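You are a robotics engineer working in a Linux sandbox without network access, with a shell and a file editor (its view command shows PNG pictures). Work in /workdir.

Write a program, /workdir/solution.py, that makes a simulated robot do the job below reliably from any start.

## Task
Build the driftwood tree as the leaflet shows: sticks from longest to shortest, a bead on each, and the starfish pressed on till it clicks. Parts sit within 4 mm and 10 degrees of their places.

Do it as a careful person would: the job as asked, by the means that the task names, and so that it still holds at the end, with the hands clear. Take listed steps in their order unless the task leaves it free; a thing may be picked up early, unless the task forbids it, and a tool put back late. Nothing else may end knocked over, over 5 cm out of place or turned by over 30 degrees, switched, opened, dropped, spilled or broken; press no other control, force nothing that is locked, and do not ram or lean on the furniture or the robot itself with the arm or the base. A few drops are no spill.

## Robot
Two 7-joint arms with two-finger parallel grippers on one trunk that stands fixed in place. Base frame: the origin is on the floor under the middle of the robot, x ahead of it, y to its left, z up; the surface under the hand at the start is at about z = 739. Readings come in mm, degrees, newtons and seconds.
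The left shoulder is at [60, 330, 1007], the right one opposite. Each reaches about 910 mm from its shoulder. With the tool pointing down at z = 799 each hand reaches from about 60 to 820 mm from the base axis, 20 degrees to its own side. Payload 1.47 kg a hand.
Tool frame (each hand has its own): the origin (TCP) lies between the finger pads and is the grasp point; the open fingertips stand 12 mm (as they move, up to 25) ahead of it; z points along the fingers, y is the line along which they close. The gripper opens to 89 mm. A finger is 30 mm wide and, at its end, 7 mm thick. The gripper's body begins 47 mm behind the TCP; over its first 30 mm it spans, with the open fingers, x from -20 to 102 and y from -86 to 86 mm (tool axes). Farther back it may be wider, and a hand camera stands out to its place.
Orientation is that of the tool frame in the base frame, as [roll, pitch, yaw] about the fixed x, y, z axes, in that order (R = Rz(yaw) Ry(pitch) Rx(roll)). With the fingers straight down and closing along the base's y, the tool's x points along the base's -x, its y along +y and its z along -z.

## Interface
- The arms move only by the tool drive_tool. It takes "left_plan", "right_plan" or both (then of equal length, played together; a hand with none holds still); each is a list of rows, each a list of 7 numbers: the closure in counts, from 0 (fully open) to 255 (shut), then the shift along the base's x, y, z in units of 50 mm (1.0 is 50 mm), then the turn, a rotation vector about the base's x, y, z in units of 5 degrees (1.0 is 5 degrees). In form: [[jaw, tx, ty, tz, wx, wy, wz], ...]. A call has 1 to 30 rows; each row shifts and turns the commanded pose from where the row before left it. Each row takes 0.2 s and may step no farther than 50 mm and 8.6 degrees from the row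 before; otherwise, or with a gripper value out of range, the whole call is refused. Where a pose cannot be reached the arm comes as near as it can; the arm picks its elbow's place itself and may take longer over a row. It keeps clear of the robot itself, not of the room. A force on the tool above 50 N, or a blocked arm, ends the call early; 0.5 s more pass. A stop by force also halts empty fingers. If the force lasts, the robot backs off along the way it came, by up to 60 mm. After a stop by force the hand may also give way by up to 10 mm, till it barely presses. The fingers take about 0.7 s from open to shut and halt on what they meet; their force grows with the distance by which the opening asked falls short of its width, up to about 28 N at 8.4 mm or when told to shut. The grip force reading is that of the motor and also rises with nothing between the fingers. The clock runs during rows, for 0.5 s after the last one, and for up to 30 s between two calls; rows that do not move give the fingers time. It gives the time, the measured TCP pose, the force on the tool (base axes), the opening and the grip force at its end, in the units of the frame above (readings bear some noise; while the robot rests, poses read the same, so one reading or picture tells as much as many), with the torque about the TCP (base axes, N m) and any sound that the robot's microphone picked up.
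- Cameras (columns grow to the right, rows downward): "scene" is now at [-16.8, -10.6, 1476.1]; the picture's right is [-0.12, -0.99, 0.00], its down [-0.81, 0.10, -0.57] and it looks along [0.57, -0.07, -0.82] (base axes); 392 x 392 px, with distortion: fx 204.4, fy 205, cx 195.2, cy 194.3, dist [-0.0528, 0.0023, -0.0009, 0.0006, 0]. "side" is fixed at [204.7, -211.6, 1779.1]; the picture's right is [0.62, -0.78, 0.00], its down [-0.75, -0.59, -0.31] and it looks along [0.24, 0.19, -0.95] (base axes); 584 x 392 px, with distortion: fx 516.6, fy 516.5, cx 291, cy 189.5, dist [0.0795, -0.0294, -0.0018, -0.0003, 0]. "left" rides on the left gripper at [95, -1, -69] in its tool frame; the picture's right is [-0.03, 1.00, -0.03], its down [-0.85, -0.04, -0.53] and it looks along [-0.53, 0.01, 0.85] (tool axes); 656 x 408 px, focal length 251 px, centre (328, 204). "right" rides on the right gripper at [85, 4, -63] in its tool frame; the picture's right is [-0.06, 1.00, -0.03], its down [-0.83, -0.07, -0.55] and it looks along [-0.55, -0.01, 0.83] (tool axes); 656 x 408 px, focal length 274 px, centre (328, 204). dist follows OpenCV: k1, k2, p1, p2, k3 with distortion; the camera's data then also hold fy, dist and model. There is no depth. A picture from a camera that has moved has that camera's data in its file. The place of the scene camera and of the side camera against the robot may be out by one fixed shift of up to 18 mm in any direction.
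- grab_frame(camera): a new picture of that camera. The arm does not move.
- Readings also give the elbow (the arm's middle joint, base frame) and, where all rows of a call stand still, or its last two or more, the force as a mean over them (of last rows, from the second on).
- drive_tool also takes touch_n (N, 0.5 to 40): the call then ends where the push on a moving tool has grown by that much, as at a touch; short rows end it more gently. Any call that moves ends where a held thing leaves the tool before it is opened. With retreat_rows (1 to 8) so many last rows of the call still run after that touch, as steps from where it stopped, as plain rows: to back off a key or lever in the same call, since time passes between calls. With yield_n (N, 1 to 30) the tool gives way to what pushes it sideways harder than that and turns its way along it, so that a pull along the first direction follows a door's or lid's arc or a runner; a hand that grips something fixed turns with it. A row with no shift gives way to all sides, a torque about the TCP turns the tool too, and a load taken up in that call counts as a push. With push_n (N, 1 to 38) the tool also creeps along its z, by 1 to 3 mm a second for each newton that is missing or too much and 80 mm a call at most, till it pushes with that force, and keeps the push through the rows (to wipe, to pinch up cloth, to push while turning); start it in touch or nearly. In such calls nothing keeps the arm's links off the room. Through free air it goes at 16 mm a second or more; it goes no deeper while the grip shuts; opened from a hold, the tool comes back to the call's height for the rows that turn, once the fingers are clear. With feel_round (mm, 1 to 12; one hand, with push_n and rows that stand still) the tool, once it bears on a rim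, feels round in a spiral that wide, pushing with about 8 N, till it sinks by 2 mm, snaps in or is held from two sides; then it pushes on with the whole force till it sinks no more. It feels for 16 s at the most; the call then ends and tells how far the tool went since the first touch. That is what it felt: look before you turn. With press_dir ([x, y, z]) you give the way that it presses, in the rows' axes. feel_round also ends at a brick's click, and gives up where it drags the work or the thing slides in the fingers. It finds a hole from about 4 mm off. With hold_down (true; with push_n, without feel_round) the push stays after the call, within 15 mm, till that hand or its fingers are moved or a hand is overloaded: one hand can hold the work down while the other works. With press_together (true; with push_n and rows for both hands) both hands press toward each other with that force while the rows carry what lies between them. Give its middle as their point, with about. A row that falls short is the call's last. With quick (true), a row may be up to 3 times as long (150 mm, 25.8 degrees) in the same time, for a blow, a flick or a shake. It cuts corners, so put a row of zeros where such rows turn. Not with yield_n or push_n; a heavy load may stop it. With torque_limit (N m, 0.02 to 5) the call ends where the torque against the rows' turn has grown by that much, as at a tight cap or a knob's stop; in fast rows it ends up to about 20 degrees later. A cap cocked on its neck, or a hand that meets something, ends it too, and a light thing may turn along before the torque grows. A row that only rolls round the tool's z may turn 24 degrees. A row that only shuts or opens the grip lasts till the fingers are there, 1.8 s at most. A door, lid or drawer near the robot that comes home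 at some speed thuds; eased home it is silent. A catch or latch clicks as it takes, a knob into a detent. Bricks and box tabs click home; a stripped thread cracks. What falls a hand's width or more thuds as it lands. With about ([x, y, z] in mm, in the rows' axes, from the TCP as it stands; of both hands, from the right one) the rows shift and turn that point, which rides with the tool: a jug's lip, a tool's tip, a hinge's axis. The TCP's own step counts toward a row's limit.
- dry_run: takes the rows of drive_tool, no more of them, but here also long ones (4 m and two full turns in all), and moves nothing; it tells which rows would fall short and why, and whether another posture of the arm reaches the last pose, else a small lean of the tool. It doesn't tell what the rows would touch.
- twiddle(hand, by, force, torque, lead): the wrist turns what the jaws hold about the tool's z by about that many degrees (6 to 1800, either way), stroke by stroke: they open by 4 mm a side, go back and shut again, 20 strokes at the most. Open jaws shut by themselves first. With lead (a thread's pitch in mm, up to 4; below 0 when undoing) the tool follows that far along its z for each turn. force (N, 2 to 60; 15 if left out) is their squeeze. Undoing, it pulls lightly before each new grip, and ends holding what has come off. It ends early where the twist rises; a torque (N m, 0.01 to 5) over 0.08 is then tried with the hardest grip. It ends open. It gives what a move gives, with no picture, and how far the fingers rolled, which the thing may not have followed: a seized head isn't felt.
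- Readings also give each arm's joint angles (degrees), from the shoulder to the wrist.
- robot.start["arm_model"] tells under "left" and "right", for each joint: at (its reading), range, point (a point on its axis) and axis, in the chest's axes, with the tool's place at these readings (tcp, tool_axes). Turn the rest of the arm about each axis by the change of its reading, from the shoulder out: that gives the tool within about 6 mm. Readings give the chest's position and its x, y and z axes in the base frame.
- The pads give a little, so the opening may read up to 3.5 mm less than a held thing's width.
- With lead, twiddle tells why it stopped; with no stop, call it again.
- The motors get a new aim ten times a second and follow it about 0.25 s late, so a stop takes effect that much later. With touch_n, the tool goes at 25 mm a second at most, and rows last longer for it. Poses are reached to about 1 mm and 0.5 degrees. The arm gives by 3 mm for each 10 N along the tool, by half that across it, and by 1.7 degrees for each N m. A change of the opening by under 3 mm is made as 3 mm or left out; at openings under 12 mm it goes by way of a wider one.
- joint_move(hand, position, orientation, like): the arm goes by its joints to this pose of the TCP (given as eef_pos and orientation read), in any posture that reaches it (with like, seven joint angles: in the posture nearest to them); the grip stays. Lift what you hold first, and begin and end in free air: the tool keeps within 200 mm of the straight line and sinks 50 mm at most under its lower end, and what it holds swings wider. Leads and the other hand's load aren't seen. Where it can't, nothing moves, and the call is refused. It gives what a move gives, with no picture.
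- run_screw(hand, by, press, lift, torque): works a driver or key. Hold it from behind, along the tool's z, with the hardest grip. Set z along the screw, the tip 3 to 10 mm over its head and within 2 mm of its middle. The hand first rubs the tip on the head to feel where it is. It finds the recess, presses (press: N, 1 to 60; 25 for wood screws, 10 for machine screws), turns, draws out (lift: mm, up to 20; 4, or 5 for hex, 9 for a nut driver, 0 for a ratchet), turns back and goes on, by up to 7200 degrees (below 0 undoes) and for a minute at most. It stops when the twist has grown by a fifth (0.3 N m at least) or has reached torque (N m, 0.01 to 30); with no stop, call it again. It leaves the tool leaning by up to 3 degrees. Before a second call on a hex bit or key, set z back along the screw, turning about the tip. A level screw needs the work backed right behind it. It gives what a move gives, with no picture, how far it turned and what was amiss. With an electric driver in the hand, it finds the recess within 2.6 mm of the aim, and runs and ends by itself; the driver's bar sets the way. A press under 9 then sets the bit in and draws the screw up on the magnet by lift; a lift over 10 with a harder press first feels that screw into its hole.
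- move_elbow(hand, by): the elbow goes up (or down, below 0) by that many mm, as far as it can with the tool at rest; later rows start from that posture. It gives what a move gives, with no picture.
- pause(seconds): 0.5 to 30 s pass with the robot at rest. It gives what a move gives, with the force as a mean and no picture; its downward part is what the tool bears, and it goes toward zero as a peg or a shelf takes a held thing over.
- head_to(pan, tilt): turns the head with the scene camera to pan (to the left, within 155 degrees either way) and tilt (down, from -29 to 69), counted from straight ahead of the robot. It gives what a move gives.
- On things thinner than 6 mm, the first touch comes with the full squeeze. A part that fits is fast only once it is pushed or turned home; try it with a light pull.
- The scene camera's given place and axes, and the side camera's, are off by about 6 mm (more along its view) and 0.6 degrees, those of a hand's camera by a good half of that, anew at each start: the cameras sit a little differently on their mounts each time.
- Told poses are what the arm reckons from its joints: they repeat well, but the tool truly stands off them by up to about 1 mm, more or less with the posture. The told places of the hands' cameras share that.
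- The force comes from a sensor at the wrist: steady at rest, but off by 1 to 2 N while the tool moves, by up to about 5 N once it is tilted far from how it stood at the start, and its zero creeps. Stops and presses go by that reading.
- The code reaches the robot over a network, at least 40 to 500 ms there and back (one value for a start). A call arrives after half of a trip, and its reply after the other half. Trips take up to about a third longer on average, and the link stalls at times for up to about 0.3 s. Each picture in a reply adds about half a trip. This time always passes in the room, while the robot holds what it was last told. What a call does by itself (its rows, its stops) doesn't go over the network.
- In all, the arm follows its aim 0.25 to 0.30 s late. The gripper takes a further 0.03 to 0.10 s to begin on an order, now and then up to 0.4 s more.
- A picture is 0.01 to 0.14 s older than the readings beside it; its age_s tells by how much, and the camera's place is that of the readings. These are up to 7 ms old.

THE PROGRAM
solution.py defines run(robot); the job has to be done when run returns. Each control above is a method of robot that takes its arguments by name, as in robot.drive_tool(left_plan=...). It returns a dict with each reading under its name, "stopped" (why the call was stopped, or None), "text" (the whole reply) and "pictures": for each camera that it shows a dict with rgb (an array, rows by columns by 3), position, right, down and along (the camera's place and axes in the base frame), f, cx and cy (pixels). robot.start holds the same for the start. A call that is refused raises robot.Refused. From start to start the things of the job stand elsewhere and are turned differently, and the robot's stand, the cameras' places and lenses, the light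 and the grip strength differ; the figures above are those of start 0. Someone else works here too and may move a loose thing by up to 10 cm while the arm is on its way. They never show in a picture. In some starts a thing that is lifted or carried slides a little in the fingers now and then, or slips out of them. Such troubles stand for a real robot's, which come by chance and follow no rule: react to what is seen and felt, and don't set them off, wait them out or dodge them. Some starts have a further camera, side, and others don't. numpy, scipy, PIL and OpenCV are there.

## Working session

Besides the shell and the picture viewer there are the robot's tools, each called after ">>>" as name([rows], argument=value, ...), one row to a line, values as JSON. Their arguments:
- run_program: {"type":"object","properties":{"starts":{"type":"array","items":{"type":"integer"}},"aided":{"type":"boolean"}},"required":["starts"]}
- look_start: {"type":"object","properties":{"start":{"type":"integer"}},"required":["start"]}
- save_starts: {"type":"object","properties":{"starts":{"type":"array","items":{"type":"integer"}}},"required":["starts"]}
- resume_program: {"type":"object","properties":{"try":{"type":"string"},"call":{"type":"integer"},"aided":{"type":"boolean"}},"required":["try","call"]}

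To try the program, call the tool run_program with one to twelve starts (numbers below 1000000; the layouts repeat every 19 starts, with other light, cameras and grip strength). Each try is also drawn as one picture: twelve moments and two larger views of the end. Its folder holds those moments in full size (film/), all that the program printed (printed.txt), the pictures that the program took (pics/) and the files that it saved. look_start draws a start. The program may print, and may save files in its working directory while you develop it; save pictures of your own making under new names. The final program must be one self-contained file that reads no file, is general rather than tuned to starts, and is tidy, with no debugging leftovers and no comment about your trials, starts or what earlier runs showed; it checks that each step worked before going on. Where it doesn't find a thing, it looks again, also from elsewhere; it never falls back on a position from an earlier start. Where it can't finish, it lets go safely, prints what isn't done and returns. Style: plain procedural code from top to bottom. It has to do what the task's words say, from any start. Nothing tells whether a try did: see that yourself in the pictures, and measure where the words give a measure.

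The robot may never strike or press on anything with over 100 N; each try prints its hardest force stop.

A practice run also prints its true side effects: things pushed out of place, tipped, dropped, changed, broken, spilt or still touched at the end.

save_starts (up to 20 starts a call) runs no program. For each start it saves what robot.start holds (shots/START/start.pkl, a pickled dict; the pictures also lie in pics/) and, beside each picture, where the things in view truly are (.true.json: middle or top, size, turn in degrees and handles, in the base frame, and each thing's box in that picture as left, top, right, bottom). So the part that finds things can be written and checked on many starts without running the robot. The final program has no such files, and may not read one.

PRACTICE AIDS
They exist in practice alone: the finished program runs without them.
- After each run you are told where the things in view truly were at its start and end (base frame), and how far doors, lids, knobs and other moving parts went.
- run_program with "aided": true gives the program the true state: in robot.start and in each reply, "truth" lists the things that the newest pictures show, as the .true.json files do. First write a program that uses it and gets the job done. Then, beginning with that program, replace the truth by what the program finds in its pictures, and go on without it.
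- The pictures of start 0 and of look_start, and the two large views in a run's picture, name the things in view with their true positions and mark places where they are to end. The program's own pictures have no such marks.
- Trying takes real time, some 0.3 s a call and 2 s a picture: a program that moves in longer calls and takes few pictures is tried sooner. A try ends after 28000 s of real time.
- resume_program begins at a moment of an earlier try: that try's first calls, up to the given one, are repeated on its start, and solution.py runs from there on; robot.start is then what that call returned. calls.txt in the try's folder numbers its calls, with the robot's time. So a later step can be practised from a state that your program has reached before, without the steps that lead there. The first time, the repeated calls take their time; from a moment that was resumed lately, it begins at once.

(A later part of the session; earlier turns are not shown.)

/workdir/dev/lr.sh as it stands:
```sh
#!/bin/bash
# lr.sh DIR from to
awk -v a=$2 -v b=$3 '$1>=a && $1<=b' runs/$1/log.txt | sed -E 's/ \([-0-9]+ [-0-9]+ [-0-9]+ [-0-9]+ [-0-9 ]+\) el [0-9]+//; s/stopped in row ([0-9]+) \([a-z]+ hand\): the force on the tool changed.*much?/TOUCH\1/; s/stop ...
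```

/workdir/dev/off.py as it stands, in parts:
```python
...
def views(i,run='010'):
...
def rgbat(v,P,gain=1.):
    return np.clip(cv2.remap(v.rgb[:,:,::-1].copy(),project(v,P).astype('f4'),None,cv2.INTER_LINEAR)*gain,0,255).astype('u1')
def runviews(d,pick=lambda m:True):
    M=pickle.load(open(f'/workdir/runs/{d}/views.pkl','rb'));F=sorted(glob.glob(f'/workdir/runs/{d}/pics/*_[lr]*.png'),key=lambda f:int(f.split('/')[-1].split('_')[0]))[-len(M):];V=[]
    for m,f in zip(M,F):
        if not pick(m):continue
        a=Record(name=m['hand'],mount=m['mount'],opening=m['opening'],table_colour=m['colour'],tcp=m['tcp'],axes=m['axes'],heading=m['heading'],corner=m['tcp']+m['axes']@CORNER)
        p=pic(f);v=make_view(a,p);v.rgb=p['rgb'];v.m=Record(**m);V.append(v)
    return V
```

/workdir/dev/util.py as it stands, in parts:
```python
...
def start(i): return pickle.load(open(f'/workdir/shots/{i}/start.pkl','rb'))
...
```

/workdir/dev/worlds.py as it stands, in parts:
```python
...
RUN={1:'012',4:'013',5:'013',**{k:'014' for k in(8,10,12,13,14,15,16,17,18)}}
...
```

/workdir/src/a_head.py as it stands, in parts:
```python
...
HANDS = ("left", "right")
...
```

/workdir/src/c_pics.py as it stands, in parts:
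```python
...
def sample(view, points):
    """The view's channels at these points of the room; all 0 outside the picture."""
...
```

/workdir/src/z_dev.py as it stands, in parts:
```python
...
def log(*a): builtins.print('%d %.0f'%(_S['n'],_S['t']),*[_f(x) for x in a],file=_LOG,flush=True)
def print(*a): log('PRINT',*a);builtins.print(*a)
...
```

```bash
cd /workdir; cat > dev/lg.sh <<'EOF'
#!/bin/bash
# brief log
grep -v -e "  mv " -e truth -e front_dir -e aim_at -e ">lead" -e "on_rod -> True" -e '^[0-9]* [0-9]*     {' -e check_from -e ways_aside -e make_safe runs/$1/log.txt | sed -E 's/ number=None//; s/ lift=0.0//g; s/ short=0.0//g; s/kind=//; s/colour=//; s/spot_//; s/another posture.*//; s/([0-9][0-9])\.[0-9]+/\1/g; s/,//g; s/(pose|arm|part|grip|end|xy)=//g; s/opening=/o/g; s/cost=/c/g; s/short=/sh/g; s/  +/ /g' | awk '/rod_tip/{printf "%s",$0;next} /hole_in/{print $5,$6,$7;next} {print}' | cut -c1-${2:-200}
EOF
dev/lg.sh 016_start11; dev/lg.sh 016_start12 | tail -16
```

```text
24 37 SURVEY 745 1.1 {[620 84] yaw=-68} {[749 57] yaw=-4.57} (green blue white green blue white green) (([0.2 5.6 -4.1 0.2 0.0 -0.2] [95 4.9 -66] 57) ([1.4 0.3 -5.6 -0.1 0.1 0.0] [89 -2.0 -63] 56))
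26 44 >lay_aside {right {[704 10] yaw=10 bead green} {c2.19 [702 8.9 746 45 30] sh2.5 o37} {c0.0 [597 -41 746 30 30] sh2.5 o39} c7.6}
45 75 REFUSED joint_move (719 303 1110) (3.58 -15 0 125 0 65 90) it found no way there; nothing moved
46 75 DRY {'left hand would fall short': 'row 3 (row 3: the arm is stretched; short by 36 mm and 10 degrees; no clear posture reaches the last pose from here; it does with the tool turned by [20 -22 0
46 75 REFUSED joint_move (719 303 1110) (3.58 -15 0 125 0 65 90) it found no way there; nothing moved
47 75 DRY {'left hand would fall short': 'row 3 (row 3: the arm is stretched; short by 36 mm and 10 degrees; no clear posture reaches the last pose from here; it does with the tool turned by [20 -22 0
47 75 REFUSED joint_move (719 303 1110) (3.58 -15 0 125 0 65 90) it found no way there; nothing moved
48 75 DRY {'left hand would fall short': 'row 3 (row 3: the arm is stretched; short by 36 mm and 10 degrees; no clear posture reaches the last pose from here; it does with the tool turned by [20 -22 0
48 75 REFUSED joint_move (719 303 1110) (3.58 -15 0 125 0 65 90) it found no way there; nothing moved
49 75 DRY {'left hand would fall short': 'row 3 (row 3: the arm is stretched; short by 36 mm and 10 degrees; no clear posture reaches the last pose from here; it does with the tool turned by [20 -22 0
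49 75 REFUSED joint_move (719 303 1110) (0.97 -15 0 125 0 65 -92) it found no way there; nothing moved
50 75 DRY {'left hand would fall short': 'row 3 (row 3: the arm is stretched; short by 38 mm and 10 degrees; no clear posture reaches the last pose from here; it does with the tool turned by [-2.0 -30
50 75 REFUSED joint_move (719 303 1110) (0.97 -15 0 125 0 65 -92) it found no way there; nothing moved
51 75 DRY {'left hand would fall short': 'row 3 (row 3: the arm is stretched; short by 38 mm and 10 degrees; no clear posture reaches the last pose from here; it does with the tool turned by [-2.0 -30
51 75 REFUSED joint_move (719 303 1110) (0.97 -15 0 125 0 65 -92) it found no way there; nothing moved
52 75 DRY {'left hand would fall short': 'row 3 (row 3: the arm is stretched; short by 38 mm and 10 degrees; no clear posture reaches the last pose from here; it does with the tool turned by [-2.0 -30
52 75 REFUSED joint_move (719 303 1110) (0.97 -15 0 125 0 65 -92) it found no way there; nothing moved
53 75 DRY {'left hand would fall short': 'row 3 (row 3: the arm is stretched; short by 38 mm and 10 degrees; no clear posture reaches the last pose from here; it does with the tool turned by [-2.0 -30
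53 75 REFUSED joint_move (719 303 1110) (3.58 -15 0 125 0 65 90) it found no way there; nothing moved
54 75 DRY {'left hand would fall short': 'row 3 (row 3: the arm is stretched; short by 36 mm and 10 degrees; no clear posture reaches the last pose from here; it does with the tool turned by [20 -22 0
54 75 REFUSED joint_move (719 303 1110) (0.97 -15 0 125 0 65 -92) it found no way there; nothing moved
55 75 DRY {'left hand would fall short': 'row 3 (row 3: the arm is stretched; short by 38 mm and 10 degrees; no clear posture reaches the last pose from here; it does with the tool turned by [-2.0 -30
55 75 REFUSED joint_move (719 303 1110) (3.58 -15 0 125 0 65 90) it found no way there; nothing moved
56 75 DRY {'left hand would fall short': 'row 3 (row 3: the arm is stretched; short by 36 mm and 10 degrees; no clear posture reaches the last pose from here; it does with the tool turned by [20 -22 0
56 75 REFUSED joint_move (719 303 1110) (0.97 -15 0 125 0 65 -92) it found no way there; nothing moved
57 75 DRY {'left hand would fall short': 'row 3 (row 3: the arm is stretched; short by 38 mm and 10 degrees; no clear posture reaches the last pose from here; it does with the tool turned by [-2.0 -30
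59 81 >lay_aside {left {[611 300] yaw=-79 stick wood number=2} {c1.11 [611 303 746 -79 30] sh2.5 o42} {c0.15 [597 301 746 -30 30] sh2.5 o42} c9.39}
76 106 REFUSED joint_move (719 306 1110) (3.38 -15 0 125 0 65 89) it found no way there; nothing moved
77 106 DRY {'left hand would fall short': 'row 3 (row 3: the arm is stretched; short by 27 mm and 16 degrees; no clear posture reaches the last pose from here; it does with the tool turned by [20 -23 
77 106 REFUSED joint_move (719 306 1110) (3.38 -15 0 125 0 65 89) it found no way there; nothing moved
78 106 DRY {'left hand would fall short': 'row 3 (row 3: the arm is stretched; short by 27 mm and 16 degrees; no clear posture reaches the last pose from here; it does with the tool turned by [20 -23 
78 106 REFUSED joint_move (719 306 1110) (3.38 -15 0 125 0 65 89) it found no way there; nothing moved
79 106 DRY {'left hand would fall short': 'row 3 (row 3: the arm is stretched; short by 27 mm and 16 degrees; no clear posture reaches the last pose from here; it does with the tool turned by [20 -23 
79 106 REFUSED joint_move (719 306 1110) (3.38 -15 0 125 0 65 89) it found no way there; nothing moved
80 106 DRY {'left hand would fall short': 'row 3 (row 3: the arm is stretched; short by 27 mm and 16 degrees; no clear posture reaches the last pose from here; it does with the tool turned by [20 -23 
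80 106 REFUSED joint_move (719 306 1110) (0.77 -15 0 125 0 65 -92) it found no way there; nothing moved
81 106 DRY {'left hand would fall short': 'row 3 (row 3: the arm is stretched; short by 27 mm and 16 degrees; no clear posture reaches the last pose from here; it does with the tool turned by [-2.0 -3
81 106 REFUSED joint_move (719 306 1110) (0.77 -15 0 125 0 65 -92) it found no way there; nothing moved
82 106 DRY {'left hand would fall short': 'row 3 (row 3: the arm is stretched; short by 27 mm and 16 degrees; no clear posture reaches the last pose from here; it does with the tool turned by [-2.0 -3
82 106 REFUSED joint_move (719 306 1110) (0.77 -15 0 125 0 65 -92) it found no way there; nothing moved
83 106 DRY {'left hand would fall short': 'row 3 (row 3: the arm is stretched; short by 27 mm and 16 degrees; no clear posture reaches the last pose from here; it does with the tool turned by [-2.0 -3
83 106 REFUSED joint_move (719 306 1110) (0.77 -15 0 125 0 65 -92) it found no way there; nothing moved
84 106 DRY {'left hand would fall short': 'row 3 (row 3: the arm is stretched; short by 27 mm and 16 degrees; no clear posture reaches the last pose from here; it does with the tool turned by [-2.0 -3
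84 106 REFUSED joint_move (719 306 1110) (3.38 -15 0 125 0 65 89) it found no way there; nothing moved
85 106 DRY {'left hand would fall short': 'row 3 (row 3: the arm is stretched; short by 27 mm and 16 degrees; no clear posture reaches the last pose from here; it does with the tool turned by [20 -23 
85 106 REFUSED joint_move (719 306 1110) (0.77 -15 0 125 0 65 -92) it found no way there; nothing moved
86 106 DRY {'left hand would fall short': 'row 3 (row 3: the arm is stretched; short by 27 mm and 16 degrees; no clear posture reaches the last pose from here; it does with the tool turned by [-2.0 -3
86 106 REFUSED joint_move (719 306 1110) (3.38 -15 0 125 0 65 89) it found no way there; nothing moved
87 106 DRY {'left hand would fall short': 'row 3 (row 3: the arm is stretched; short by 27 mm and 16 degrees; no clear posture reaches the last pose from here; it does with the tool turned by [20 -23 
87 106 REFUSED joint_move (719 306 1110) (0.77 -15 0 125 0 65 -92) it found no way there; nothing moved
88 106 DRY {'left hand would fall short': 'row 3 (row 3: the arm is stretched; short by 27 mm and 16 degrees; no clear posture reaches the last pose from here; it does with the tool turned by [-2.0 -3
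90 113 >lay_aside {left {[598 301] yaw=-28 stick wood number=2} {c0.14 [596 302 746 -28 30] sh2.5 o42} {c0.15 [597 301 746 -30 30] sh2.5 o42} c8.08}
108 138 REFUSED joint_move (719 306 1110) (3.37 -15 0 125 0 65 89) it found no way there; nothing moved
109 138 DRY {'left hand would fall short': 'row 3 (row 3: the arm is stretched; short by 27 mm and 16 degrees; no clear posture reaches the last pose from here; it does with the tool turned by [20 -22
109 138 REFUSED joint_move (719 306 1110) (3.37 -15 0 125 0 65 89) it found no way there; nothing moved
110 138 DRY {'left hand would fall short': 'row 3 (row 3: the arm is stretched; short by 27 mm and 16 degrees; no clear posture reaches the last pose from here; it does with the tool turned by [20 -22
110 138 REFUSED joint_move (719 306 1110) (3.37 -15 0 125 0 65 89) it found no way there; nothing moved
111 138 DRY {'left hand would fall short': 'row 3 (row 3: the arm is stretched; short by 27 mm and 16 degrees; no clear posture reaches the last pose from here; it does with the tool turned by [20 -22
111 138 REFUSED joint_move (719 306 1110) (3.37 -15 0 125 0 65 89) it found no way there; nothing moved
112 138 DRY {'left hand would fall short': 'row 3 (row 3: the arm is stretched; short by 27 mm and 16 degrees; no clear posture reaches the last pose from here; it does with the tool turned by [20 -22
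112 138 REFUSED joint_move (719 306 1110) (0.77 -15 0 125 0 65 -92) it found no way there; nothing moved
113 138 DRY {'left hand would fall short': 'row 3 (row 3: the arm is stretched; short by 26 mm and 16 degrees; no clear posture reaches the last pose from here; it does with the tool turned by [-2.0 -
113 138 REFUSED joint_move (719 306 1110) (0.77 -15 0 125 0 65 -92) it found no way there; nothing moved
114 138 DRY {'left hand would fall short': 'row 3 (row 3: the arm is stretched; short by 26 mm and 16 degrees; no clear posture reaches the last pose from here; it does with the tool turned by [-2.0 -
114 138 REFUSED joint_move (719 306 1110) (0.77 -15 0 125 0 65 -92) it found no way there; nothing moved
115 138 DRY {'left hand would fall short': 'row 3 (row 3: the arm is stretched; short by 26 mm and 16 degrees; no clear posture reaches the last pose from here; it does with the tool turned by [-2.0 -
115 138 REFUSED joint_move (719 306 1110) (0.77 -15 0 125 0 65 -92) it found no way there; nothing moved
116 138 DRY {'left hand would fall short': 'row 3 (row 3: the arm is stretched; short by 26 mm and 16 degrees; no clear posture reaches the last pose from here; it does with the tool turned by [-2.0 -
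116 138 REFUSED joint_move (719 306 1110) (3.37 -15 0 125 0 65 89) it found no way there; nothing moved
117 138 DRY {'left hand would fall short': 'row 3 (row 3: the arm is stretched; short by 27 mm and 16 degrees; no clear posture reaches the last pose from here; it does with the tool turned by [20 -22
117 138 REFUSED joint_move (719 306 1110) (0.77 -15 0 125 0 65 -92) it found no way there; nothing moved
118 138 DRY {'left hand would fall short': 'row 3 (row 3: the arm is stretched; short by 26 mm and 16 degrees; no clear posture reaches the last pose from here; it does with the tool turned by [-2.0 -
118 138 REFUSED joint_move (719 306 1110) (3.37 -15 0 125 0 65 89) it found no way there; nothing moved
119 138 DRY {'left hand would fall short': 'row 3 (row 3: the arm is stretched; short by 27 mm and 16 degrees; no clear posture reaches the last pose from here; it does with the tool turned by [20 -22
119 138 REFUSED joint_move (719 306 1110) (0.77 -15 0 125 0 65 -92) it found no way there; nothing moved
120 138 DRY {'left hand would fall short': 'row 3 (row 3: the arm is stretched; short by 26 mm and 16 degrees; no clear posture reaches the last pose from here; it does with the tool turned by [-2.0 -
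122 145 >lay_aside {left {[599 302] yaw=-28 stick wood number=2} {c0.14 [597 303 746 -28 30] sh2.5 o42} {c0.03 [597 302 746 -15 30] sh2.5 o42} c6.39}
139 170 REFUSED joint_move (721 341 1105) (3.27 -15 0 125 0 80 -90) it found no way there; nothing moved
140 170 DRY {'left hand would fall short': 'row 3 (row 3: the arm is stretched; short by 41 mm and 28 degrees; no clear posture reaches the last pose from here; it does with the tool turned by [-2.0 -
140 170 REFUSED joint_move (721 341 1105) (3.27 -15 0 125 0 80 -90) it found no way there; nothing moved
141 170 DRY {'left hand would fall short': 'row 3 (row 3: the arm is stretched; short by 41 mm and 28 degrees; no clear posture reaches the last pose from here; it does with the tool turned by [-2.0 -
141 170 REFUSED joint_move (721 341 1105) (3.27 -15 0 125 0 80 -90) it found no way there; nothing moved
142 170 DRY {'left hand would fall short': 'row 3 (row 3: the arm is stretched; short by 41 mm and 28 degrees; no clear posture reaches the last pose from here; it does with the tool turned by [-2.0 -
142 170 REFUSED joint_move (721 341 1105) (3.27 -15 0 125 0 80 -90) it found no way there; nothing moved
143 170 DRY {'left hand would fall short': 'row 3 (row 3: the arm is stretched; short by 41 mm and 28 degrees; no clear posture reaches the last pose from here; it does with the tool turned by [-2.0 -
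143 170 REFUSED joint_move (721 338 1110) (-2.05 -15 0 125 0 65 -95) it found no way there; nothing moved
144 170 DRY {'left hand would fall short': 'row 3 (row 3: the arm is stretched; short by 29 mm and 18 degrees; no clear posture reaches the last pose from here; it does with the tool turned by [-2.0 -
144 170 REFUSED joint_move (721 338 1110) (-2.05 -15 0 125 0 65 -95) it found no way there; nothing moved
145 170 DRY {'left hand would fall short': 'row 3 (row 3: the arm is stretched; short by 29 mm and 18 degrees; no clear posture reaches the last pose from here; it does with the tool turned by [-2.0 -
145 170 REFUSED joint_move (721 338 1110) (-2.05 -15 0 125 0 65 -95) it found no way there; nothing moved
146 170 DRY {'left hand would fall short': 'row 3 (row 3: the arm is stretched; short by 29 mm and 18 degrees; no clear posture reaches the last pose from here; it does with the tool turned by [-2.0 -
146 170 REFUSED joint_move (721 338 1110) (-2.05 -15 0 125 0 65 -95) it found no way there; nothing moved
147 170 DRY {'left hand would fall short': 'row 3 (row 3: the arm is stretched; short by 29 mm and 18 degrees; no clear posture reaches the last pose from here; it does with the tool turned by [-2.0 -
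147 170 REFUSED joint_move (721 341 1105) (3.27 -15 0 125 0 80 -90) it found no way there; nothing moved
148 170 DRY {'left hand would fall short': 'row 3 (row 3: the arm is stretched; short by 41 mm and 28 degrees; no clear posture reaches the last pose from here; it does with the tool turned by [-2.0 -
148 170 REFUSED joint_move (719 307 1114) (-9.67 -15 0 125 0 35 -103) it found no way there; nothing moved
149 170 DRY {'left hand would fall short': 'row 3 (row 3: the arm is stretched; short by 16 mm and 9.0 degrees; no clear posture reaches the last pose from here; it does with the tool turned by [-2.0 
149 170 REFUSED joint_move (721 341 1105) (3.27 -15 0 125 0 80 -90) it found no way there; nothing moved
150 170 DRY {'left hand would fall short': 'row 3 (row 3: the arm is stretched; short by 41 mm and 28 degrees; no clear posture reaches the last pose from here; it does with the tool turned by [-2.0 -
< truncated lines 101-223 >
...mm and 16 degrees; no clear posture reaches the last pose from here; it does with the tool turned by [20 -22
302 321 REFUSED joint_move (720 305 1110) (3.45 -15 0 125 0 65 89) it found no way there; nothing moved
303 321 DRY {'left hand would fall short': 'row 4 (row 4: the arm is stretched; short by 30 mm and 16 degrees; no clear posture reaches the last pose from here; it does with the tool turned by [20 -22
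303 321 REFUSED joint_move (720 303 1113) (-4.42 -15 0 125 0 50 -98) it found no way there; nothing moved
304 321 DRY {'left hand would fall short': 'row 2 (row 2: the arm is stretched; short by 29 mm and 8.0 degrees; no clear posture reaches the last pose from here; it does with the tool turned by [-2.0 
304 321 REFUSED joint_move (720 305 1110) (3.45 -15 0 125 0 65 89) it found no way there; nothing moved
305 321 DRY {'left hand would fall short': 'row 4 (row 4: the arm is stretched; short by 30 mm and 16 degrees; no clear posture reaches the last pose from here; it does with the tool turned by [20 -22
307 327 >lay_aside {left {[518 340] yaw=-14 stick wood number=2} {c0.19 [515 340 746 -14 30] sh2.5 o42} {c0.33 [578 281 746 -45 30] sh2.5 o42} c8.8}
324 354 REFUSED joint_move (719 305 1110) (3.42 -15 0 125 0 65 89) it found no way there; nothing moved
325 354 DRY {'left hand would fall short': 'row 3 (row 3: the arm is stretched; short by 29 mm and 15 degrees; no clear posture reaches the last pose from here; it does with the tool turned by [20 -22
325 354 REFUSED joint_move (719 305 1110) (3.42 -15 0 125 0 65 89) it found no way there; nothing moved
326 354 DRY {'left hand would fall short': 'row 3 (row 3: the arm is stretched; short by 29 mm and 15 degrees; no clear posture reaches the last pose from here; it does with the tool turned by [20 -22
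326 354 REFUSED joint_move (719 305 1110) (3.42 -15 0 125 0 65 89) it found no way there; nothing moved
327 354 DRY {'left hand would fall short': 'row 3 (row 3: the arm is stretched; short by 29 mm and 15 degrees; no clear posture reaches the last pose from here; it does with the tool turned by [20 -22
327 354 REFUSED joint_move (719 305 1110) (3.42 -15 0 125 0 65 89) it found no way there; nothing moved
328 354 DRY {'left hand would fall short': 'row 3 (row 3: the arm is stretched; short by 29 mm and 15 degrees; no clear posture reaches the last pose from here; it does with the tool turned by [20 -22
328 354 REFUSED joint_move (719 305 1110) (0.82 -15 0 125 0 65 -92) it found no way there; nothing moved
329 354 DRY {'left hand would fall short': 'row 3 (row 3: the arm is stretched; short by 28 mm and 15 degrees; no clear posture reaches the last pose from here; it does with the tool turned by [-2.0 -
329 354 REFUSED joint_move (719 305 1110) (0.82 -15 0 125 0 65 -92) it found no way there; nothing moved
330 354 DRY {'left hand would fall short': 'row 3 (row 3: the arm is stretched; short by 28 mm and 15 degrees; no clear posture reaches the last pose from here; it does with the tool turned by [-2.0 -
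330 354 REFUSED joint_move (719 305 1110) (0.82 -15 0 125 0 65 -92) it found no way there; nothing moved
331 354 DRY {'left hand would fall short': 'row 3 (row 3: the arm is stretched; short by 28 mm and 15 degrees; no clear posture reaches the last pose from here; it does with the tool turned by [-2.0 -
331 354 REFUSED joint_move (719 305 1110) (0.82 -15 0 125 0 65 -92) it found no way there; nothing moved
332 354 DRY {'left hand would fall short': 'row 3 (row 3: the arm is stretched; short by 28 mm and 15 degrees; no clear posture reaches the last pose from here; it does with the tool turned by [-2.0 -
332 354 REFUSED joint_move (719 305 1110) (3.42 -15 0 125 0 65 89) it found no way there; nothing moved
333 354 DRY {'left hand would fall short': 'row 3 (row 3: the arm is stretched; short by 29 mm and 15 degrees; no clear posture reaches the last pose from here; it does with the tool turned by [20 -22
333 354 REFUSED joint_move (719 305 1110) (0.82 -15 0 125 0 65 -92) it found no way there; nothing moved
334 354 DRY {'left hand would fall short': 'row 3 (row 3: the arm is stretched; short by 28 mm and 15 degrees; no clear posture reaches the last pose from here; it does with the tool turned by [-2.0 -
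334 354 REFUSED joint_move (719 305 1110) (3.42 -15 0 125 0 65 89) it found no way there; nothing moved
335 354 DRY {'left hand would fall short': 'row 3 (row 3: the arm is stretched; short by 29 mm and 15 degrees; no clear posture reaches the last pose from here; it does with the tool turned by [20 -22
335 354 REFUSED joint_move (719 305 1110) (0.82 -15 0 125 0 65 -92) it found no way there; nothing moved
336 354 DRY {'left hand would fall short': 'row 3 (row 3: the arm is stretched; short by 28 mm and 15 degrees; no clear posture reaches the last pose from here; it does with the tool turned by [-2.0 -
338 360 >lay_aside {left {[578 282] yaw=-43 stick wood number=2} {c0.31 [576 284 746 -43 30] sh2.5 o42} {c0.15 [597 301 746 -30 30] sh2.5 o42} c8.34}
356 387 REFUSED joint_move (719 306 1110) (3.39 -15 0 125 0 65 89) it found no way there; nothing moved
357 387 DRY {'left hand would fall short': 'row 3 (row 3: the arm is stretched; short by 26 mm and 16 degrees; no clear posture reaches the last pose from here; it does with the tool turned by [20 -22
357 387 REFUSED joint_move (719 306 1110) (3.39 -15 0 125 0 65 89) it found no way there; nothing moved
358 387 DRY {'left hand would fall short': 'row 3 (row 3: the arm is stretched; short by 26 mm and 16 degrees; no clear posture reaches the last pose from here; it does with the tool turned by [20 -22
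358 387 REFUSED joint_move (719 306 1110) (3.39 -15 0 125 0 65 89) it found no way there; nothing moved
359 387 DRY {'left hand would fall short': 'row 3 (row 3: the arm is stretched; short by 26 mm and 16 degrees; no clear posture reaches the last pose from here; it does with the tool turned by [20 -22
359 387 REFUSED joint_move (719 306 1110) (3.39 -15 0 125 0 65 89) it found no way there; nothing moved
360 387 DRY {'left hand would fall short': 'row 3 (row 3: the arm is stretched; short by 26 mm and 16 degrees; no clear posture reaches the last pose from here; it does with the tool turned by [20 -22
360 387 REFUSED joint_move (719 306 1110) (0.78 -15 0 125 0 65 -92) it found no way there; nothing moved
361 387 DRY {'left hand would fall short': 'row 3 (row 3: the arm is stretched; short by 26 mm and 16 degrees; no clear posture reaches the last pose from here; it does with the tool turned by [-2.0 -
361 387 REFUSED joint_move (719 306 1110) (0.78 -15 0 125 0 65 -92) it found no way there; nothing moved
362 387 DRY {'left hand would fall short': 'row 3 (row 3: the arm is stretched; short by 26 mm and 16 degrees; no clear posture reaches the last pose from here; it does with the tool turned by [-2.0 -
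362 387 REFUSED joint_move (719 306 1110) (0.78 -15 0 125 0 65 -92) it found no way there; nothing moved
363 387 DRY {'left hand would fall short': 'row 3 (row 3: the arm is stretched; short by 26 mm and 16 degrees; no clear posture reaches the last pose from here; it does with the tool turned by [-2.0 -
363 387 REFUSED joint_move (719 306 1110) (0.78 -15 0 125 0 65 -92) it found no way there; nothing moved
364 387 DRY {'left hand would fall short': 'row 3 (row 3: the arm is stretched; short by 26 mm and 16 degrees; no clear posture reaches the last pose from here; it does with the tool turned by [-2.0 -
364 387 REFUSED joint_move (719 306 1110) (3.39 -15 0 125 0 65 89) it found no way there; nothing moved
365 387 DRY {'left hand would fall short': 'row 3 (row 3: the arm is stretched; short by 26 mm and 16 degrees; no clear posture reaches the last pose from here; it does with the tool turned by [20 -22
365 387 REFUSED joint_move (719 306 1110) (0.78 -15 0 125 0 65 -92) it found no way there; nothing moved
366 387 DRY {'left hand would fall short': 'row 3 (row 3: the arm is stretched; short by 26 mm and 16 degrees; no clear posture reaches the last pose from here; it does with the tool turned by [-2.0 -
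366 387 REFUSED joint_move (719 306 1110) (3.39 -15 0 125 0 65 89) it found no way there; nothing moved
367 387 DRY {'left hand would fall short': 'row 3 (row 3: the arm is stretched; short by 26 mm and 16 degrees; no clear posture reaches the last pose from here; it does with the tool turned by [20 -22
367 387 REFUSED joint_move (719 306 1110) (0.78 -15 0 125 0 65 -92) it found no way there; nothing moved
368 387 DRY {'left hand would fall short': 'row 3 (row 3: the arm is stretched; short by 26 mm and 16 degrees; no clear posture reaches the last pose from here; it does with the tool turned by [-2.0 -
370 393 >lay_aside {left {[599 301] yaw=-28 stick wood number=2} {c0.14 [597 302 746 -29 30] sh2.5 o42} {c0.15 [597 301 746 -30 30] sh2.5 o42} c8.09}
387 418 REFUSED joint_move (719 305 1110) (3.4 -15 0 125 0 65 89) it found no way there; nothing moved
388 418 DRY {'left hand would fall short': 'row 3 (row 3: the arm is stretched; short by 27 mm and 16 degrees; no clear posture reaches the last pose from here; it does with the tool turned by [20 -22
388 418 REFUSED joint_move (719 305 1110) (3.4 -15 0 125 0 65 89) it found no way there; nothing moved
389 418 DRY {'left hand would fall short': 'row 3 (row 3: the arm is stretched; short by 27 mm and 16 degrees; no clear posture reaches the last pose from here; it does with the tool turned by [20 -22
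389 418 REFUSED joint_move (719 305 1110) (3.4 -15 0 125 0 65 89) it found no way there; nothing moved
390 418 DRY {'left hand would fall short': 'row 3 (row 3: the arm is stretched; short by 27 mm and 16 degrees; no clear posture reaches the last pose from here; it does with the tool turned by [20 -22
390 418 REFUSED joint_move (719 305 1110) (3.4 -15 0 125 0 65 89) it found no way there; nothing moved
391 418 DRY {'left hand would fall short': 'row 3 (row 3: the arm is stretched; short by 27 mm and 16 degrees; no clear posture reaches the last pose from here; it does with the tool turned by [20 -22
391 418 REFUSED joint_move (719 305 1110) (0.8 -15 0 125 0 65 -92) it found no way there; nothing moved
392 418 DRY {'left hand would fall short': 'row 3 (row 3: the arm is stretched; short by 27 mm and 17 degrees; no clear posture reaches the last pose from here; it does with the tool turned by [-2.0 -
392 418 REFUSED joint_move (719 305 1110) (0.8 -15 0 125 0 65 -92) it found no way there; nothing moved
393 418 DRY {'left hand would fall short': 'row 3 (row 3: the arm is stretched; short by 27 mm and 17 degrees; no clear posture reaches the last pose from here; it does with the tool turned by [-2.0 -
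393 418 REFUSED joint_move (719 305 1110) (0.8 -15 0 125 0 65 -92) it found no way there; nothing moved
394 418 DRY {'left hand would fall short': 'row 3 (row 3: the arm is stretched; short by 27 mm and 17 degrees; no clear posture reaches the last pose from here; it does with the tool turned by [-2.0 -
394 418 REFUSED joint_move (719 305 1110) (0.8 -15 0 125 0 65 -92) it found no way there; nothing moved
395 418 DRY {'left hand would fall short': 'row 3 (row 3: the arm is stretched; short by 27 mm and 17 degrees; no clear posture reaches the last pose from here; it does with the tool turned by [-2.0 -
395 418 REFUSED joint_move (719 305 1110) (3.4 -15 0 125 0 65 89) it found no way there; nothing moved
396 418 DRY {'left hand would fall short': 'row 3 (row 3: the arm is stretched; short by 27 mm and 16 degrees; no clear posture reaches the last pose from here; it does with the tool turned by [20 -22
396 418 REFUSED joint_move (719 305 1110) (0.8 -15 0 125 0 65 -92) it found no way there; nothing moved
397 418 DRY {'left hand would fall short': 'row 3 (row 3: the arm is stretched; short by 27 mm and 17 degrees; no clear posture reaches the last pose from here; it does with the tool turned by [-2.0 -
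397 418 REFUSED joint_move (719 305 1110) (3.4 -15 0 125 0 65 89) it found no way there; nothing moved
398 418 DRY {'left hand would fall short': 'row 3 (row 3: the arm is stretched; short by 27 mm and 16 degrees; no clear posture reaches the last pose from here; it does with the tool turned by [20 -22
398 418 REFUSED joint_move (719 305 1110) (0.8 -15 0 125 0 65 -92) it found no way there; nothing moved
399 418 DRY {'left hand would fall short': 'row 3 (row 3: the arm is stretched; short by 27 mm and 17 degrees; no clear posture reaches the last pose from here; it does with the tool turned by [-2.0 -
401 424 >lay_aside {left {[598 301] yaw=-28 stick wood number=2} {c0.14 [596 302 746 -28 30] sh2.5 o42} {c0.15 [597 301 746 -30 30] sh2.5 o42} c8.08}
420 453 PRINT Not done: 7 sticks 7 beads and the starfish are not on the tree.
420 453 JUDGE 0 top ()
420 453 END real 353 cpu 29
541 858 REFUSED joint_move (663 87 1089) (15 -15 0 125 0 50 -99) it found no way there; nothing moved
542 858 DRY {'left hand would fall short': 'row 3 (row 3: the arm is stretched; short by 9.0 mm and 5.0 degrees; no clear posture reaches the last pose from here; it does with the tool turned by [-6.0
542 858 REFUSED joint_move (664 89 1086) (23 -15 0 125 0 65 88) it found no way there; nothing moved
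543 858 DRY {'left hand would fall short': 'row 3 (row 3: the arm is stretched; short by 9.0 mm and 6.0 degrees; no clear posture reaches the last pose from here; it does with the tool turned by [-6.0
543 858 REFUSED joint_move (663 87 1089) (15 -15 0 125 0 50 -99) it found no way there; nothing moved
544 858 DRY {'left hand would fall short': 'row 3 (row 3: the arm is stretched; short by 9.0 mm and 5.0 degrees; no clear posture reaches the last pose from here; it does with the tool turned by [-6.0
544 858 REFUSED joint_move (664 89 1086) (23 -15 0 125 0 65 88) it found no way there; nothing moved
545 858 DRY {'left hand would fall short': 'row 3 (row 3: the arm is stretched; short by 9.0 mm and 6.0 degrees; no clear posture reaches the last pose from here; it does with the tool turned by [-6.0
545 858 REFUSED joint_move (663 87 1089) (15 -15 0 125 0 50 -99) it found no way there; nothing moved
546 858 DRY {'left hand would fall short': 'row 3 (row 3: the arm is stretched; short by 9.0 mm and 5.0 degrees; no clear posture reaches the last pose from here; it does with the tool turned by [-6.0
546 858 REFUSED joint_move (663 87 1089) (15 -15 0 125 0 50 -99) it found no way there; nothing moved
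547 858 DRY {'left hand would fall short': 'row 3 (row 3: the arm is stretched; short by 9.0 mm and 5.0 degrees; no clear posture reaches the last pose from here; it does with the tool turned by [-6.0
549 871 >lay_aside {left {[557 98] yaw=-47 stick wood number=5} {c0.11 [555 100 735 -47 30] sh2.5 o41} {c0.09 [555 100 735 -45 30] sh2.5 o41} c6.24}
568 907 PRINT Not done: 5 sticks 5 beads and the starfish are not on the tree.
568 907 JUDGE 4 d199/-1 s d176/+2 s top -167
568 907 END real 692 cpu 44
```

```bash
cd /workdir && grep -e SURVEY -e JUDGE -e END runs/016_start5/log.txt | cut -c1-250; grep -A3 ">lead" runs/016_start5/log.txt | grep -e lead -e "stopped in" -e PRINT | awk '/lead/{printf "\n%s seat %s:",$1,$5;next} /PRINT/{printf " NOSEAT";next} {printf " %s F%s",$7,$12}'; echo; n=$(grep -m1 "no seat" runs/016_start5/log.txt | cut -d' ' -f1); dev/lr.sh 016_start5 $((n-3)) $((n+3));  n=$(grep -m1 "not felt" runs/016_start5/log.txt | cut -d' ' -f1); dev/lr.sh 016_start5 $((n-2)) $((n)); echo; grep -B1 -e "not felt" -e "in the way" runs/016_start18/log.txt | grep mv | cut -c1-90; grep -m1 -e SURVEY  runs/016_start18/log.txt | cut -c1-100
```

```text
25 38 SURVEY 751.59 1.14 {xy=[545.5, 29.5] yaw=-78.57} {xy=[693.6, 64.0] yaw=0.57} (green white blue green white blue green) (([-0.4, 0.1, -5.9, 0.0, -0.1, -0.3] [90.5, -4.2, -64.9] 56.82) ([-1.4, 3.0, -7.0, -0.1, -0.0, 0.2] [94.5, -4.5, -66.7] 57.1)
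597 966 JUDGE 15 d197/-1 s d174/+0 s d150/-2 s d126/+0 s d103/-6 s d79/+3 s d56/-4 s s60/-2 top 24.0
597 966 END real 1007.97 cpu 30.54

116 seat 796.19: 799.2] F-0.6)
139 seat 814.8: 809.4] F0.3)
164 seat 827.94: 824.3] F0.5)
187 seat 846.55: 914.2] F-2.0)
245 seat 859.68: 864.9] F-0.8)
270 seat 878.3: NOSEAT
325 seat 891.43: 892.1] F-1.0)
350 seat 910.05: 903.4] F0.9)
376 seat 923.18: 929.4] F-0.5)
401 seat 941.79: 1023.4] F-0.3)
442 seat 954.93: NOSEAT
485 seat 973.54: NOSEAT
527 seat 986.67: 989.8] F-0.7)
551 seat 1005.29: NOSEAT
192 332 mv l [543.4 30.7 891.7] -30 F (3.1 -3.4 -1.9) w 25.2 
193 333 mv l [543.7 30.4 893.5] -30 F (2.6 -2.2 -1.9) w 25.2 
194 335 mv l [543.5 30.3 855.0] -30 F (-0.4 -0.4 -0.4) w 25.2 
195 338 mv l [543.8 30.1 840.5] -30 F (-1.1 0.0 2.4) w 25.2 
195 338 PRINT Setback: the part found no seat.
195 338 >make_safe 
196 339 mv l [543.6 30.4 838.9] -30 F (-0.5 -0.3 -0.1) w 33.2 
197 340 mv l [543.4 31.2 859.4] -30 F (-0.5 -0.3 -0.3) w 33.2 
198 342 mv l [543.3 31.0 1101.6] -30 F (-0.6 -0.2 -0.1) w 33.2 
198 342 >look_again 1
283 492 mv l [376.7 39.5 816.7] 30 F (-0.5 -0.6 -0.1) w 43.2 
284 495 mv l [376.8 39.8 759.2] 30 F (-0.4 -0.9 0.1) w 43.2 
285 498 mv l [377.1 39.5 746.9] 30 F (-1.1 -0.3 2.8) w 43.2 
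285 498 PRINT Setback: the table is not felt where it was seen.
285 498 >make_safe 

31 55     mv l [607.2, 73.4, 747.6] -90 F (1.7 -0.3 0.9) w 28.5 (-10 41 32 105 15 31 -89) 
43 73     mv l [608.7, 71.1, 742.3] -90 F (0.4 -0.2 0.8) w 29.2 (-13 44 31 104 41 35 -115)
72 117     mv l [608.4, 72.4, 746.3] -90 F (1.7 -0.2 0.5) w 28.5 (-11 42 33 104 14 31 -88)
101 160     mv l [608.9, 73.3, 743.5] -90 F (0.9 0.0 -0.1) w 28.5 (-10 42 32 104 15 31 -89
130 203     mv l [608.9, 72.4, 745.2] -90 F (1.7 -0.4 -0.4) w 28.5 (-11 42 33 104 13 31 -8
157 245     mv l [607.6, 72.1, 747.6] -90 F (0.1 -0.1 0.2) w 28.5 (-11 42 33 105 14 31 -88
185 286     mv l [608.1, 70.9, 742.5] -90 F (1.1 0.5 0.3) w 28.5 (-13 44 31 104 42 35 -116
213 329     mv l [609.3, 73.0, 742.6] -90 F (0.9 0.4 0.2) w 28.8 (-11 43 33 104 14 31 -88)
24 40 SURVEY 737.8 1.09 {xy=[522.1, 58.0] yaw=-68.91} {xy=[667.9, 66.5] yaw=-2.29} (green blue white
```

```bash
cd /workdir && sed -i 's/-e make_safe runs/-e make_safe -e DRY -e REFUSED runs/' dev/lg.sh
for s in 11 12; do n=$(grep -m1 "fingers are empty" runs/016_start$s/log.txt | cut -d' ' -f1); dev/lr.sh 016_start$s $((n-3)) $((n+1)) 230 | grep -v truth; done; dev/lg.sh 016_start12 150 | head -14;  dev/lr.sh 016_start5 184 191 | grep mv
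python - <<'EOF'
import sys;sys.path.insert(0,'/workdir/dev')
from off import *
V=runviews('016_start18',lambda m:m['by']=='check_from_above')
cv2.imwrite('view/a.png',np.hstack([v.rgb[:,120:-120,::-1] for v in V[:2]]))
EOF
dev/lg.sh 016_start18 170 | grep lay_ | head -3
```

```text
252 274 mv l [595.4 307.6 753.8] -14 F (-0.2 -0.4 0.6) w 41.9 
253 277 mv l [594.7 307.4 743.4] -14 F (-0.1 -0.3 0.7) w 41.9 TOUCH9 
254 278 mv l [594.6 307.7 744.4] -14 F (-0.3 -0.2 0.2) w 41.9 
255 279 mv l [594.9 307.6 744.9] -14 F (-0.3 -0.4 0.6) w 0.0 
255 279 PRINT Setback: the fingers are empty.
255 279 >make_safe 
256 281 mv l [594.9 307.6 744.9] -14 F (0.0 -0.4 0.6) w 27.9 
398 670 mv l [579.0 100.7 742.8] -50 F (0.0 0.6 -1.3) w 41.2 
399 672 mv l [579.3 101.1 731.7] -50 F (-0.1 0.7 -1.2) w 41.2 TOUCH10 
400 673 mv l [579.2 101.2 732.8] -50 F (0.0 0.7 -1.4) w 41.2 
401 675 mv l [579.2 101.2 732.7] -50 F (0.1 0.7 -1.3) w 0.0 
401 675 PRINT Setback: the fingers are empty.
401 675 >make_safe 
402 677 mv l [579.2 101.2 732.7] -50 F (0.0 0.6 -1.4) w 28.1 
24 45 SURVEY 734 1.05 {[522 -56] yaw=63} {[717 -61] yaw=-6.84} (green blue white green blue white green) (([0.2 1.8 -1.1 -0.0 0.1 0.2] [91 -1.5 -64] 5
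27 53 >lay_aside {left {[557 146] yaw=78 stick wood number=0} {c1.22 [557 149 735 -101 30] sh2.5 o41} {c0.19 [597 179 735 15 30] sh2.5 o41} c8.79}
49 98 >add_to_tree {right {[599 179] yaw=15 stick wood number=0} {c0.34 [599 179 735 15 55] o41} {c6.21 [522 -56 775 65 55] o41 lift=28} c6.85}
64 124 rod_tip -> ([524 -56 991] 0.71) ([-1.6 -2.2] 0.63)
74 149 >add_to_tree {left {[415 -98] yaw=57 bead green} {c0.13 [415 -98 735 -45 57] o38} {c0.02 [524 -56 792 -45 57] o38} c0.45}
87 173 rod_tip -> ([523 -56 990] 0.83) ([0.6 -1.2] 0.77)
99 208 >add_to_tree {right {[418 186] yaw=33 stick wood number=1} {c0.21 [418 186 735 33 55] o41} {c0.78 [523 -56 804 85 55] o41} c1.29}
114 232 rod_tip -> ([525 -56 992] 0.66) ([3.4 -2.8] 0.66)
130 268 >add_to_tree {left {[353 -46] yaw=-69 bead blue} {c0.82 [353 -46 735 -105 57] o38} {c0.02 [525 -56 821 -45 57] o38} c1.14}
143 290 rod_tip -> ([523 -56 989] 0.79) ([0.0 -1.8] 0.78)
166 330 >lay_aside {right {[647 -80] yaw=-72 bead white} {c0.34 [645 -82 735 60 30] sh2.5 o38} {c0.04 [457 38 735 30 30] sh2.5 o38} c6.29}
200 384 >lay_aside {right {[486 109] yaw=88 bead white} {c0.05 [484 108 735 30 30] sh2.5 o38} {c0.0 [478 118 735 45 30] sh2.5 o38} c5.43}
233 434 >lay_aside {left {[791 214] yaw=20 stick wood number=5} {c15 [768 205 735 20 45] sh24 o32} {c0.06 [558 112 735 -30 45] sh24 o41} c22}
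265 482 >lay_aside {left {[581 98] yaw=-30 stick wood number=5} {c0.79 [581 98 735 -30 58] o41} {c0.09 [581 98 735 -30 58] o41} c6.97}
185 318 mv l [542.0 32.0 1044.6] -30 F (-0.6 -0.5 -0.1) w 25.2 
186 319 mv l [542.2 32.0 1036.9] -30 F (-0.4 -0.3 -0.2) w 25.2 
187 321 mv l [543.4 30.5 1024.7] -30 F (0.7 -1.8 4.1) w 25.2 
188 327 mv l [543.5 30.6 914.2] -30 F (2.1 -3.3 -2.0) w 25.2 TOUCH3 
189 328 mv l [543.3 30.7 914.3] -30 F (2.3 -3.6 -0.5) w 25.2 
190 329 mv l [543.4 30.6 914.4] -30 F (2.5 -2.7 -2.2) w 25.2 
191 331 mv l [543.8 30.4 891.5] -30 F (2.4 -3.5 -1.6) w 25.2 TOUCH2 
27 49 >lay_aside {left {[608 69] yaw=-74 bead green} {c25 [608 72 739 -90 30] sh2.5 o28} {c0.0 [478 -58 739 -45 30] sh2.5 o38} c31}
38 66 >lay_aside {left {[607 69] yaw=-56 bead green} {c26 [607 69 739 -90 45] o28} {c0.05 [440 -60 739 -45 45] o38} c32}
66 108 >lay_aside {left {[608 69] yaw=-0.12 bead green} {c25 [608 72 739 -90 30] sh2.5 o28} {c0.04 [457 -38 739 -30 30] sh2.5 o38} c31}
```

View /workdir/view/a.png

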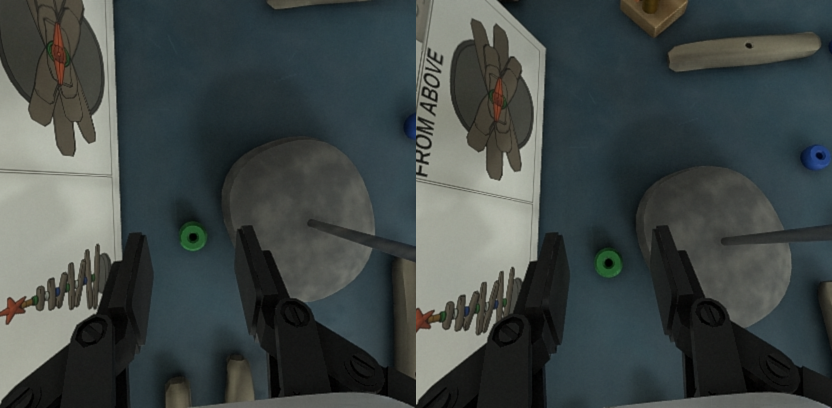

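```bash
cd /workdir && python - <<'EOF'
import sys;sys.path.insert(0,'/workdir/dev')
from off import *
v=runviews('016_start18',lambda m:m['by']=='check_from_above')[0];a=v.arm;ims=[]
for X in (15,10):
    z,y=np.mgrid[35:-65:-.25,-90:0:.25]
    im=rgbat(v,a.tcp+np.dstack([y*0+X,y,z])@a.axes.T,3.)
    for k in range(-60,40,10): cv2.line(im,(0,(35-k)*4),(999,(35-k)*4),(0,160,160));cv2.putText(im,str(k),(0,(35-k)*4-2),0,.35,(0,0,255))
    for k in range(0,70,10):
        c=int((90-a.opening/2-k)*4);cv2.line(im,(c,0),(c,999),(0,160,160));cv2.putText(im,str(k),(c,10),0,.35,(0,0,255))
    ims.append(im)
cv2.imwrite('view/a.png',np.hstack(ims));print(a.opening)
EOF
```

```text
42.8
```

View /workdir/view/a.png

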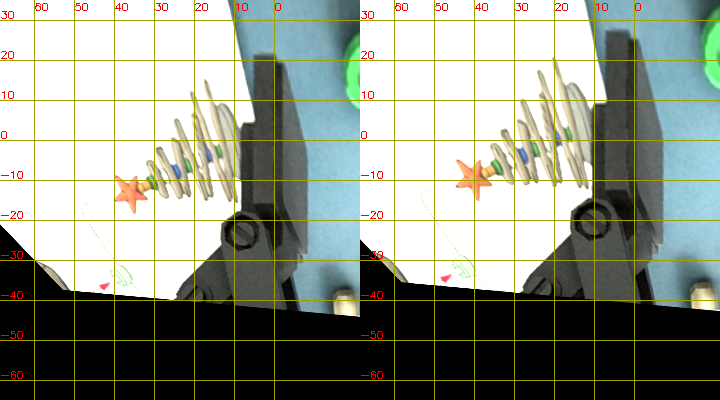

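```bash
cd /workdir && cat > dev/tips.py <<'EOF'
import sys;sys.path.insert(0,'/workdir/dev')
from off import *
from worlds import RUN
ims=[];R=[]
step=.25
for i in range(19):
    V=(runviews(f'{RUN[i]}_start{i}') if i in RUN else views(i)[1])[:8]
    d=start(i)
    for h in HANDS:
        own=[v for v in V if v.arm.name==h];p=d['pictures'][h];A=Rotation.from_euler('xyz',d[h+'_orientation'],degrees=True).as_matrix()
        v=Record(arm=Record(mount=np.zeros(6),table_colour=np.zeros(4,'f4')),lens=own[0].lens,told_place=A.T@(np.array(p['position'])-d[h+'_eef_pos']),told_axes=A.T@np.array([p['right'],p['down'],p['along']]).T,image=np.mean([v.image for v in own],0))
        r=[];col=[]
        for side in(1,-1):
            y,z=np.mgrid[-16:16:step,-16:16:step]
            L=sample(v,np.dstack([y*0+15,side*(51+y),12+z]))[...,2]
            yy,zz=np.mgrid[-10:10.1:step,-10:10.1:step];out=np.maximum(yy,zz)
            K=np.sign(out)*(abs(out)<1.6)*(yy>-5);K=np.where(K>0,1/(K>0).sum(),np.where(K<0,-1/(K<0).sum(),0))
            S=cv2.matchTemplate(L.astype('f4'),K.astype('f4'),cv2.TM_CCORR);c=np.array(np.unravel_index(S.argmax(),S.shape))*step-6
            r+=[*c,S.max()]
            im=cv2.cvtColor(np.uint8(np.clip((L-2.5)*90,0,255)),8);cv2.circle(im,(int(64+c[1]*4),int(64+c[0]*4)),2,(0,0,255));col.append(im[16:-16,16:-16])
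        R.append(r);ims.append(np.vstack(col))
R=np.array(R);print(R.mean(0).round(2),R.std(0).round(2),R.min(0).round(2),R.max(0).round(2))
cv2.imwrite('view/a.png',np.vstack([np.hstack(ims[:19]),np.hstack(ims[19:])]))
EOF
python dev/tips.py
```

```text
[ 0.16  0.07  0.55  1.84 -0.45  0.52] [2.55 3.33 0.16 2.31 3.42 0.15] [-6.   -6.    0.14 -3.25 -6.    0.22] [5.25 5.75 0.9  5.75 5.75 0.91]
```

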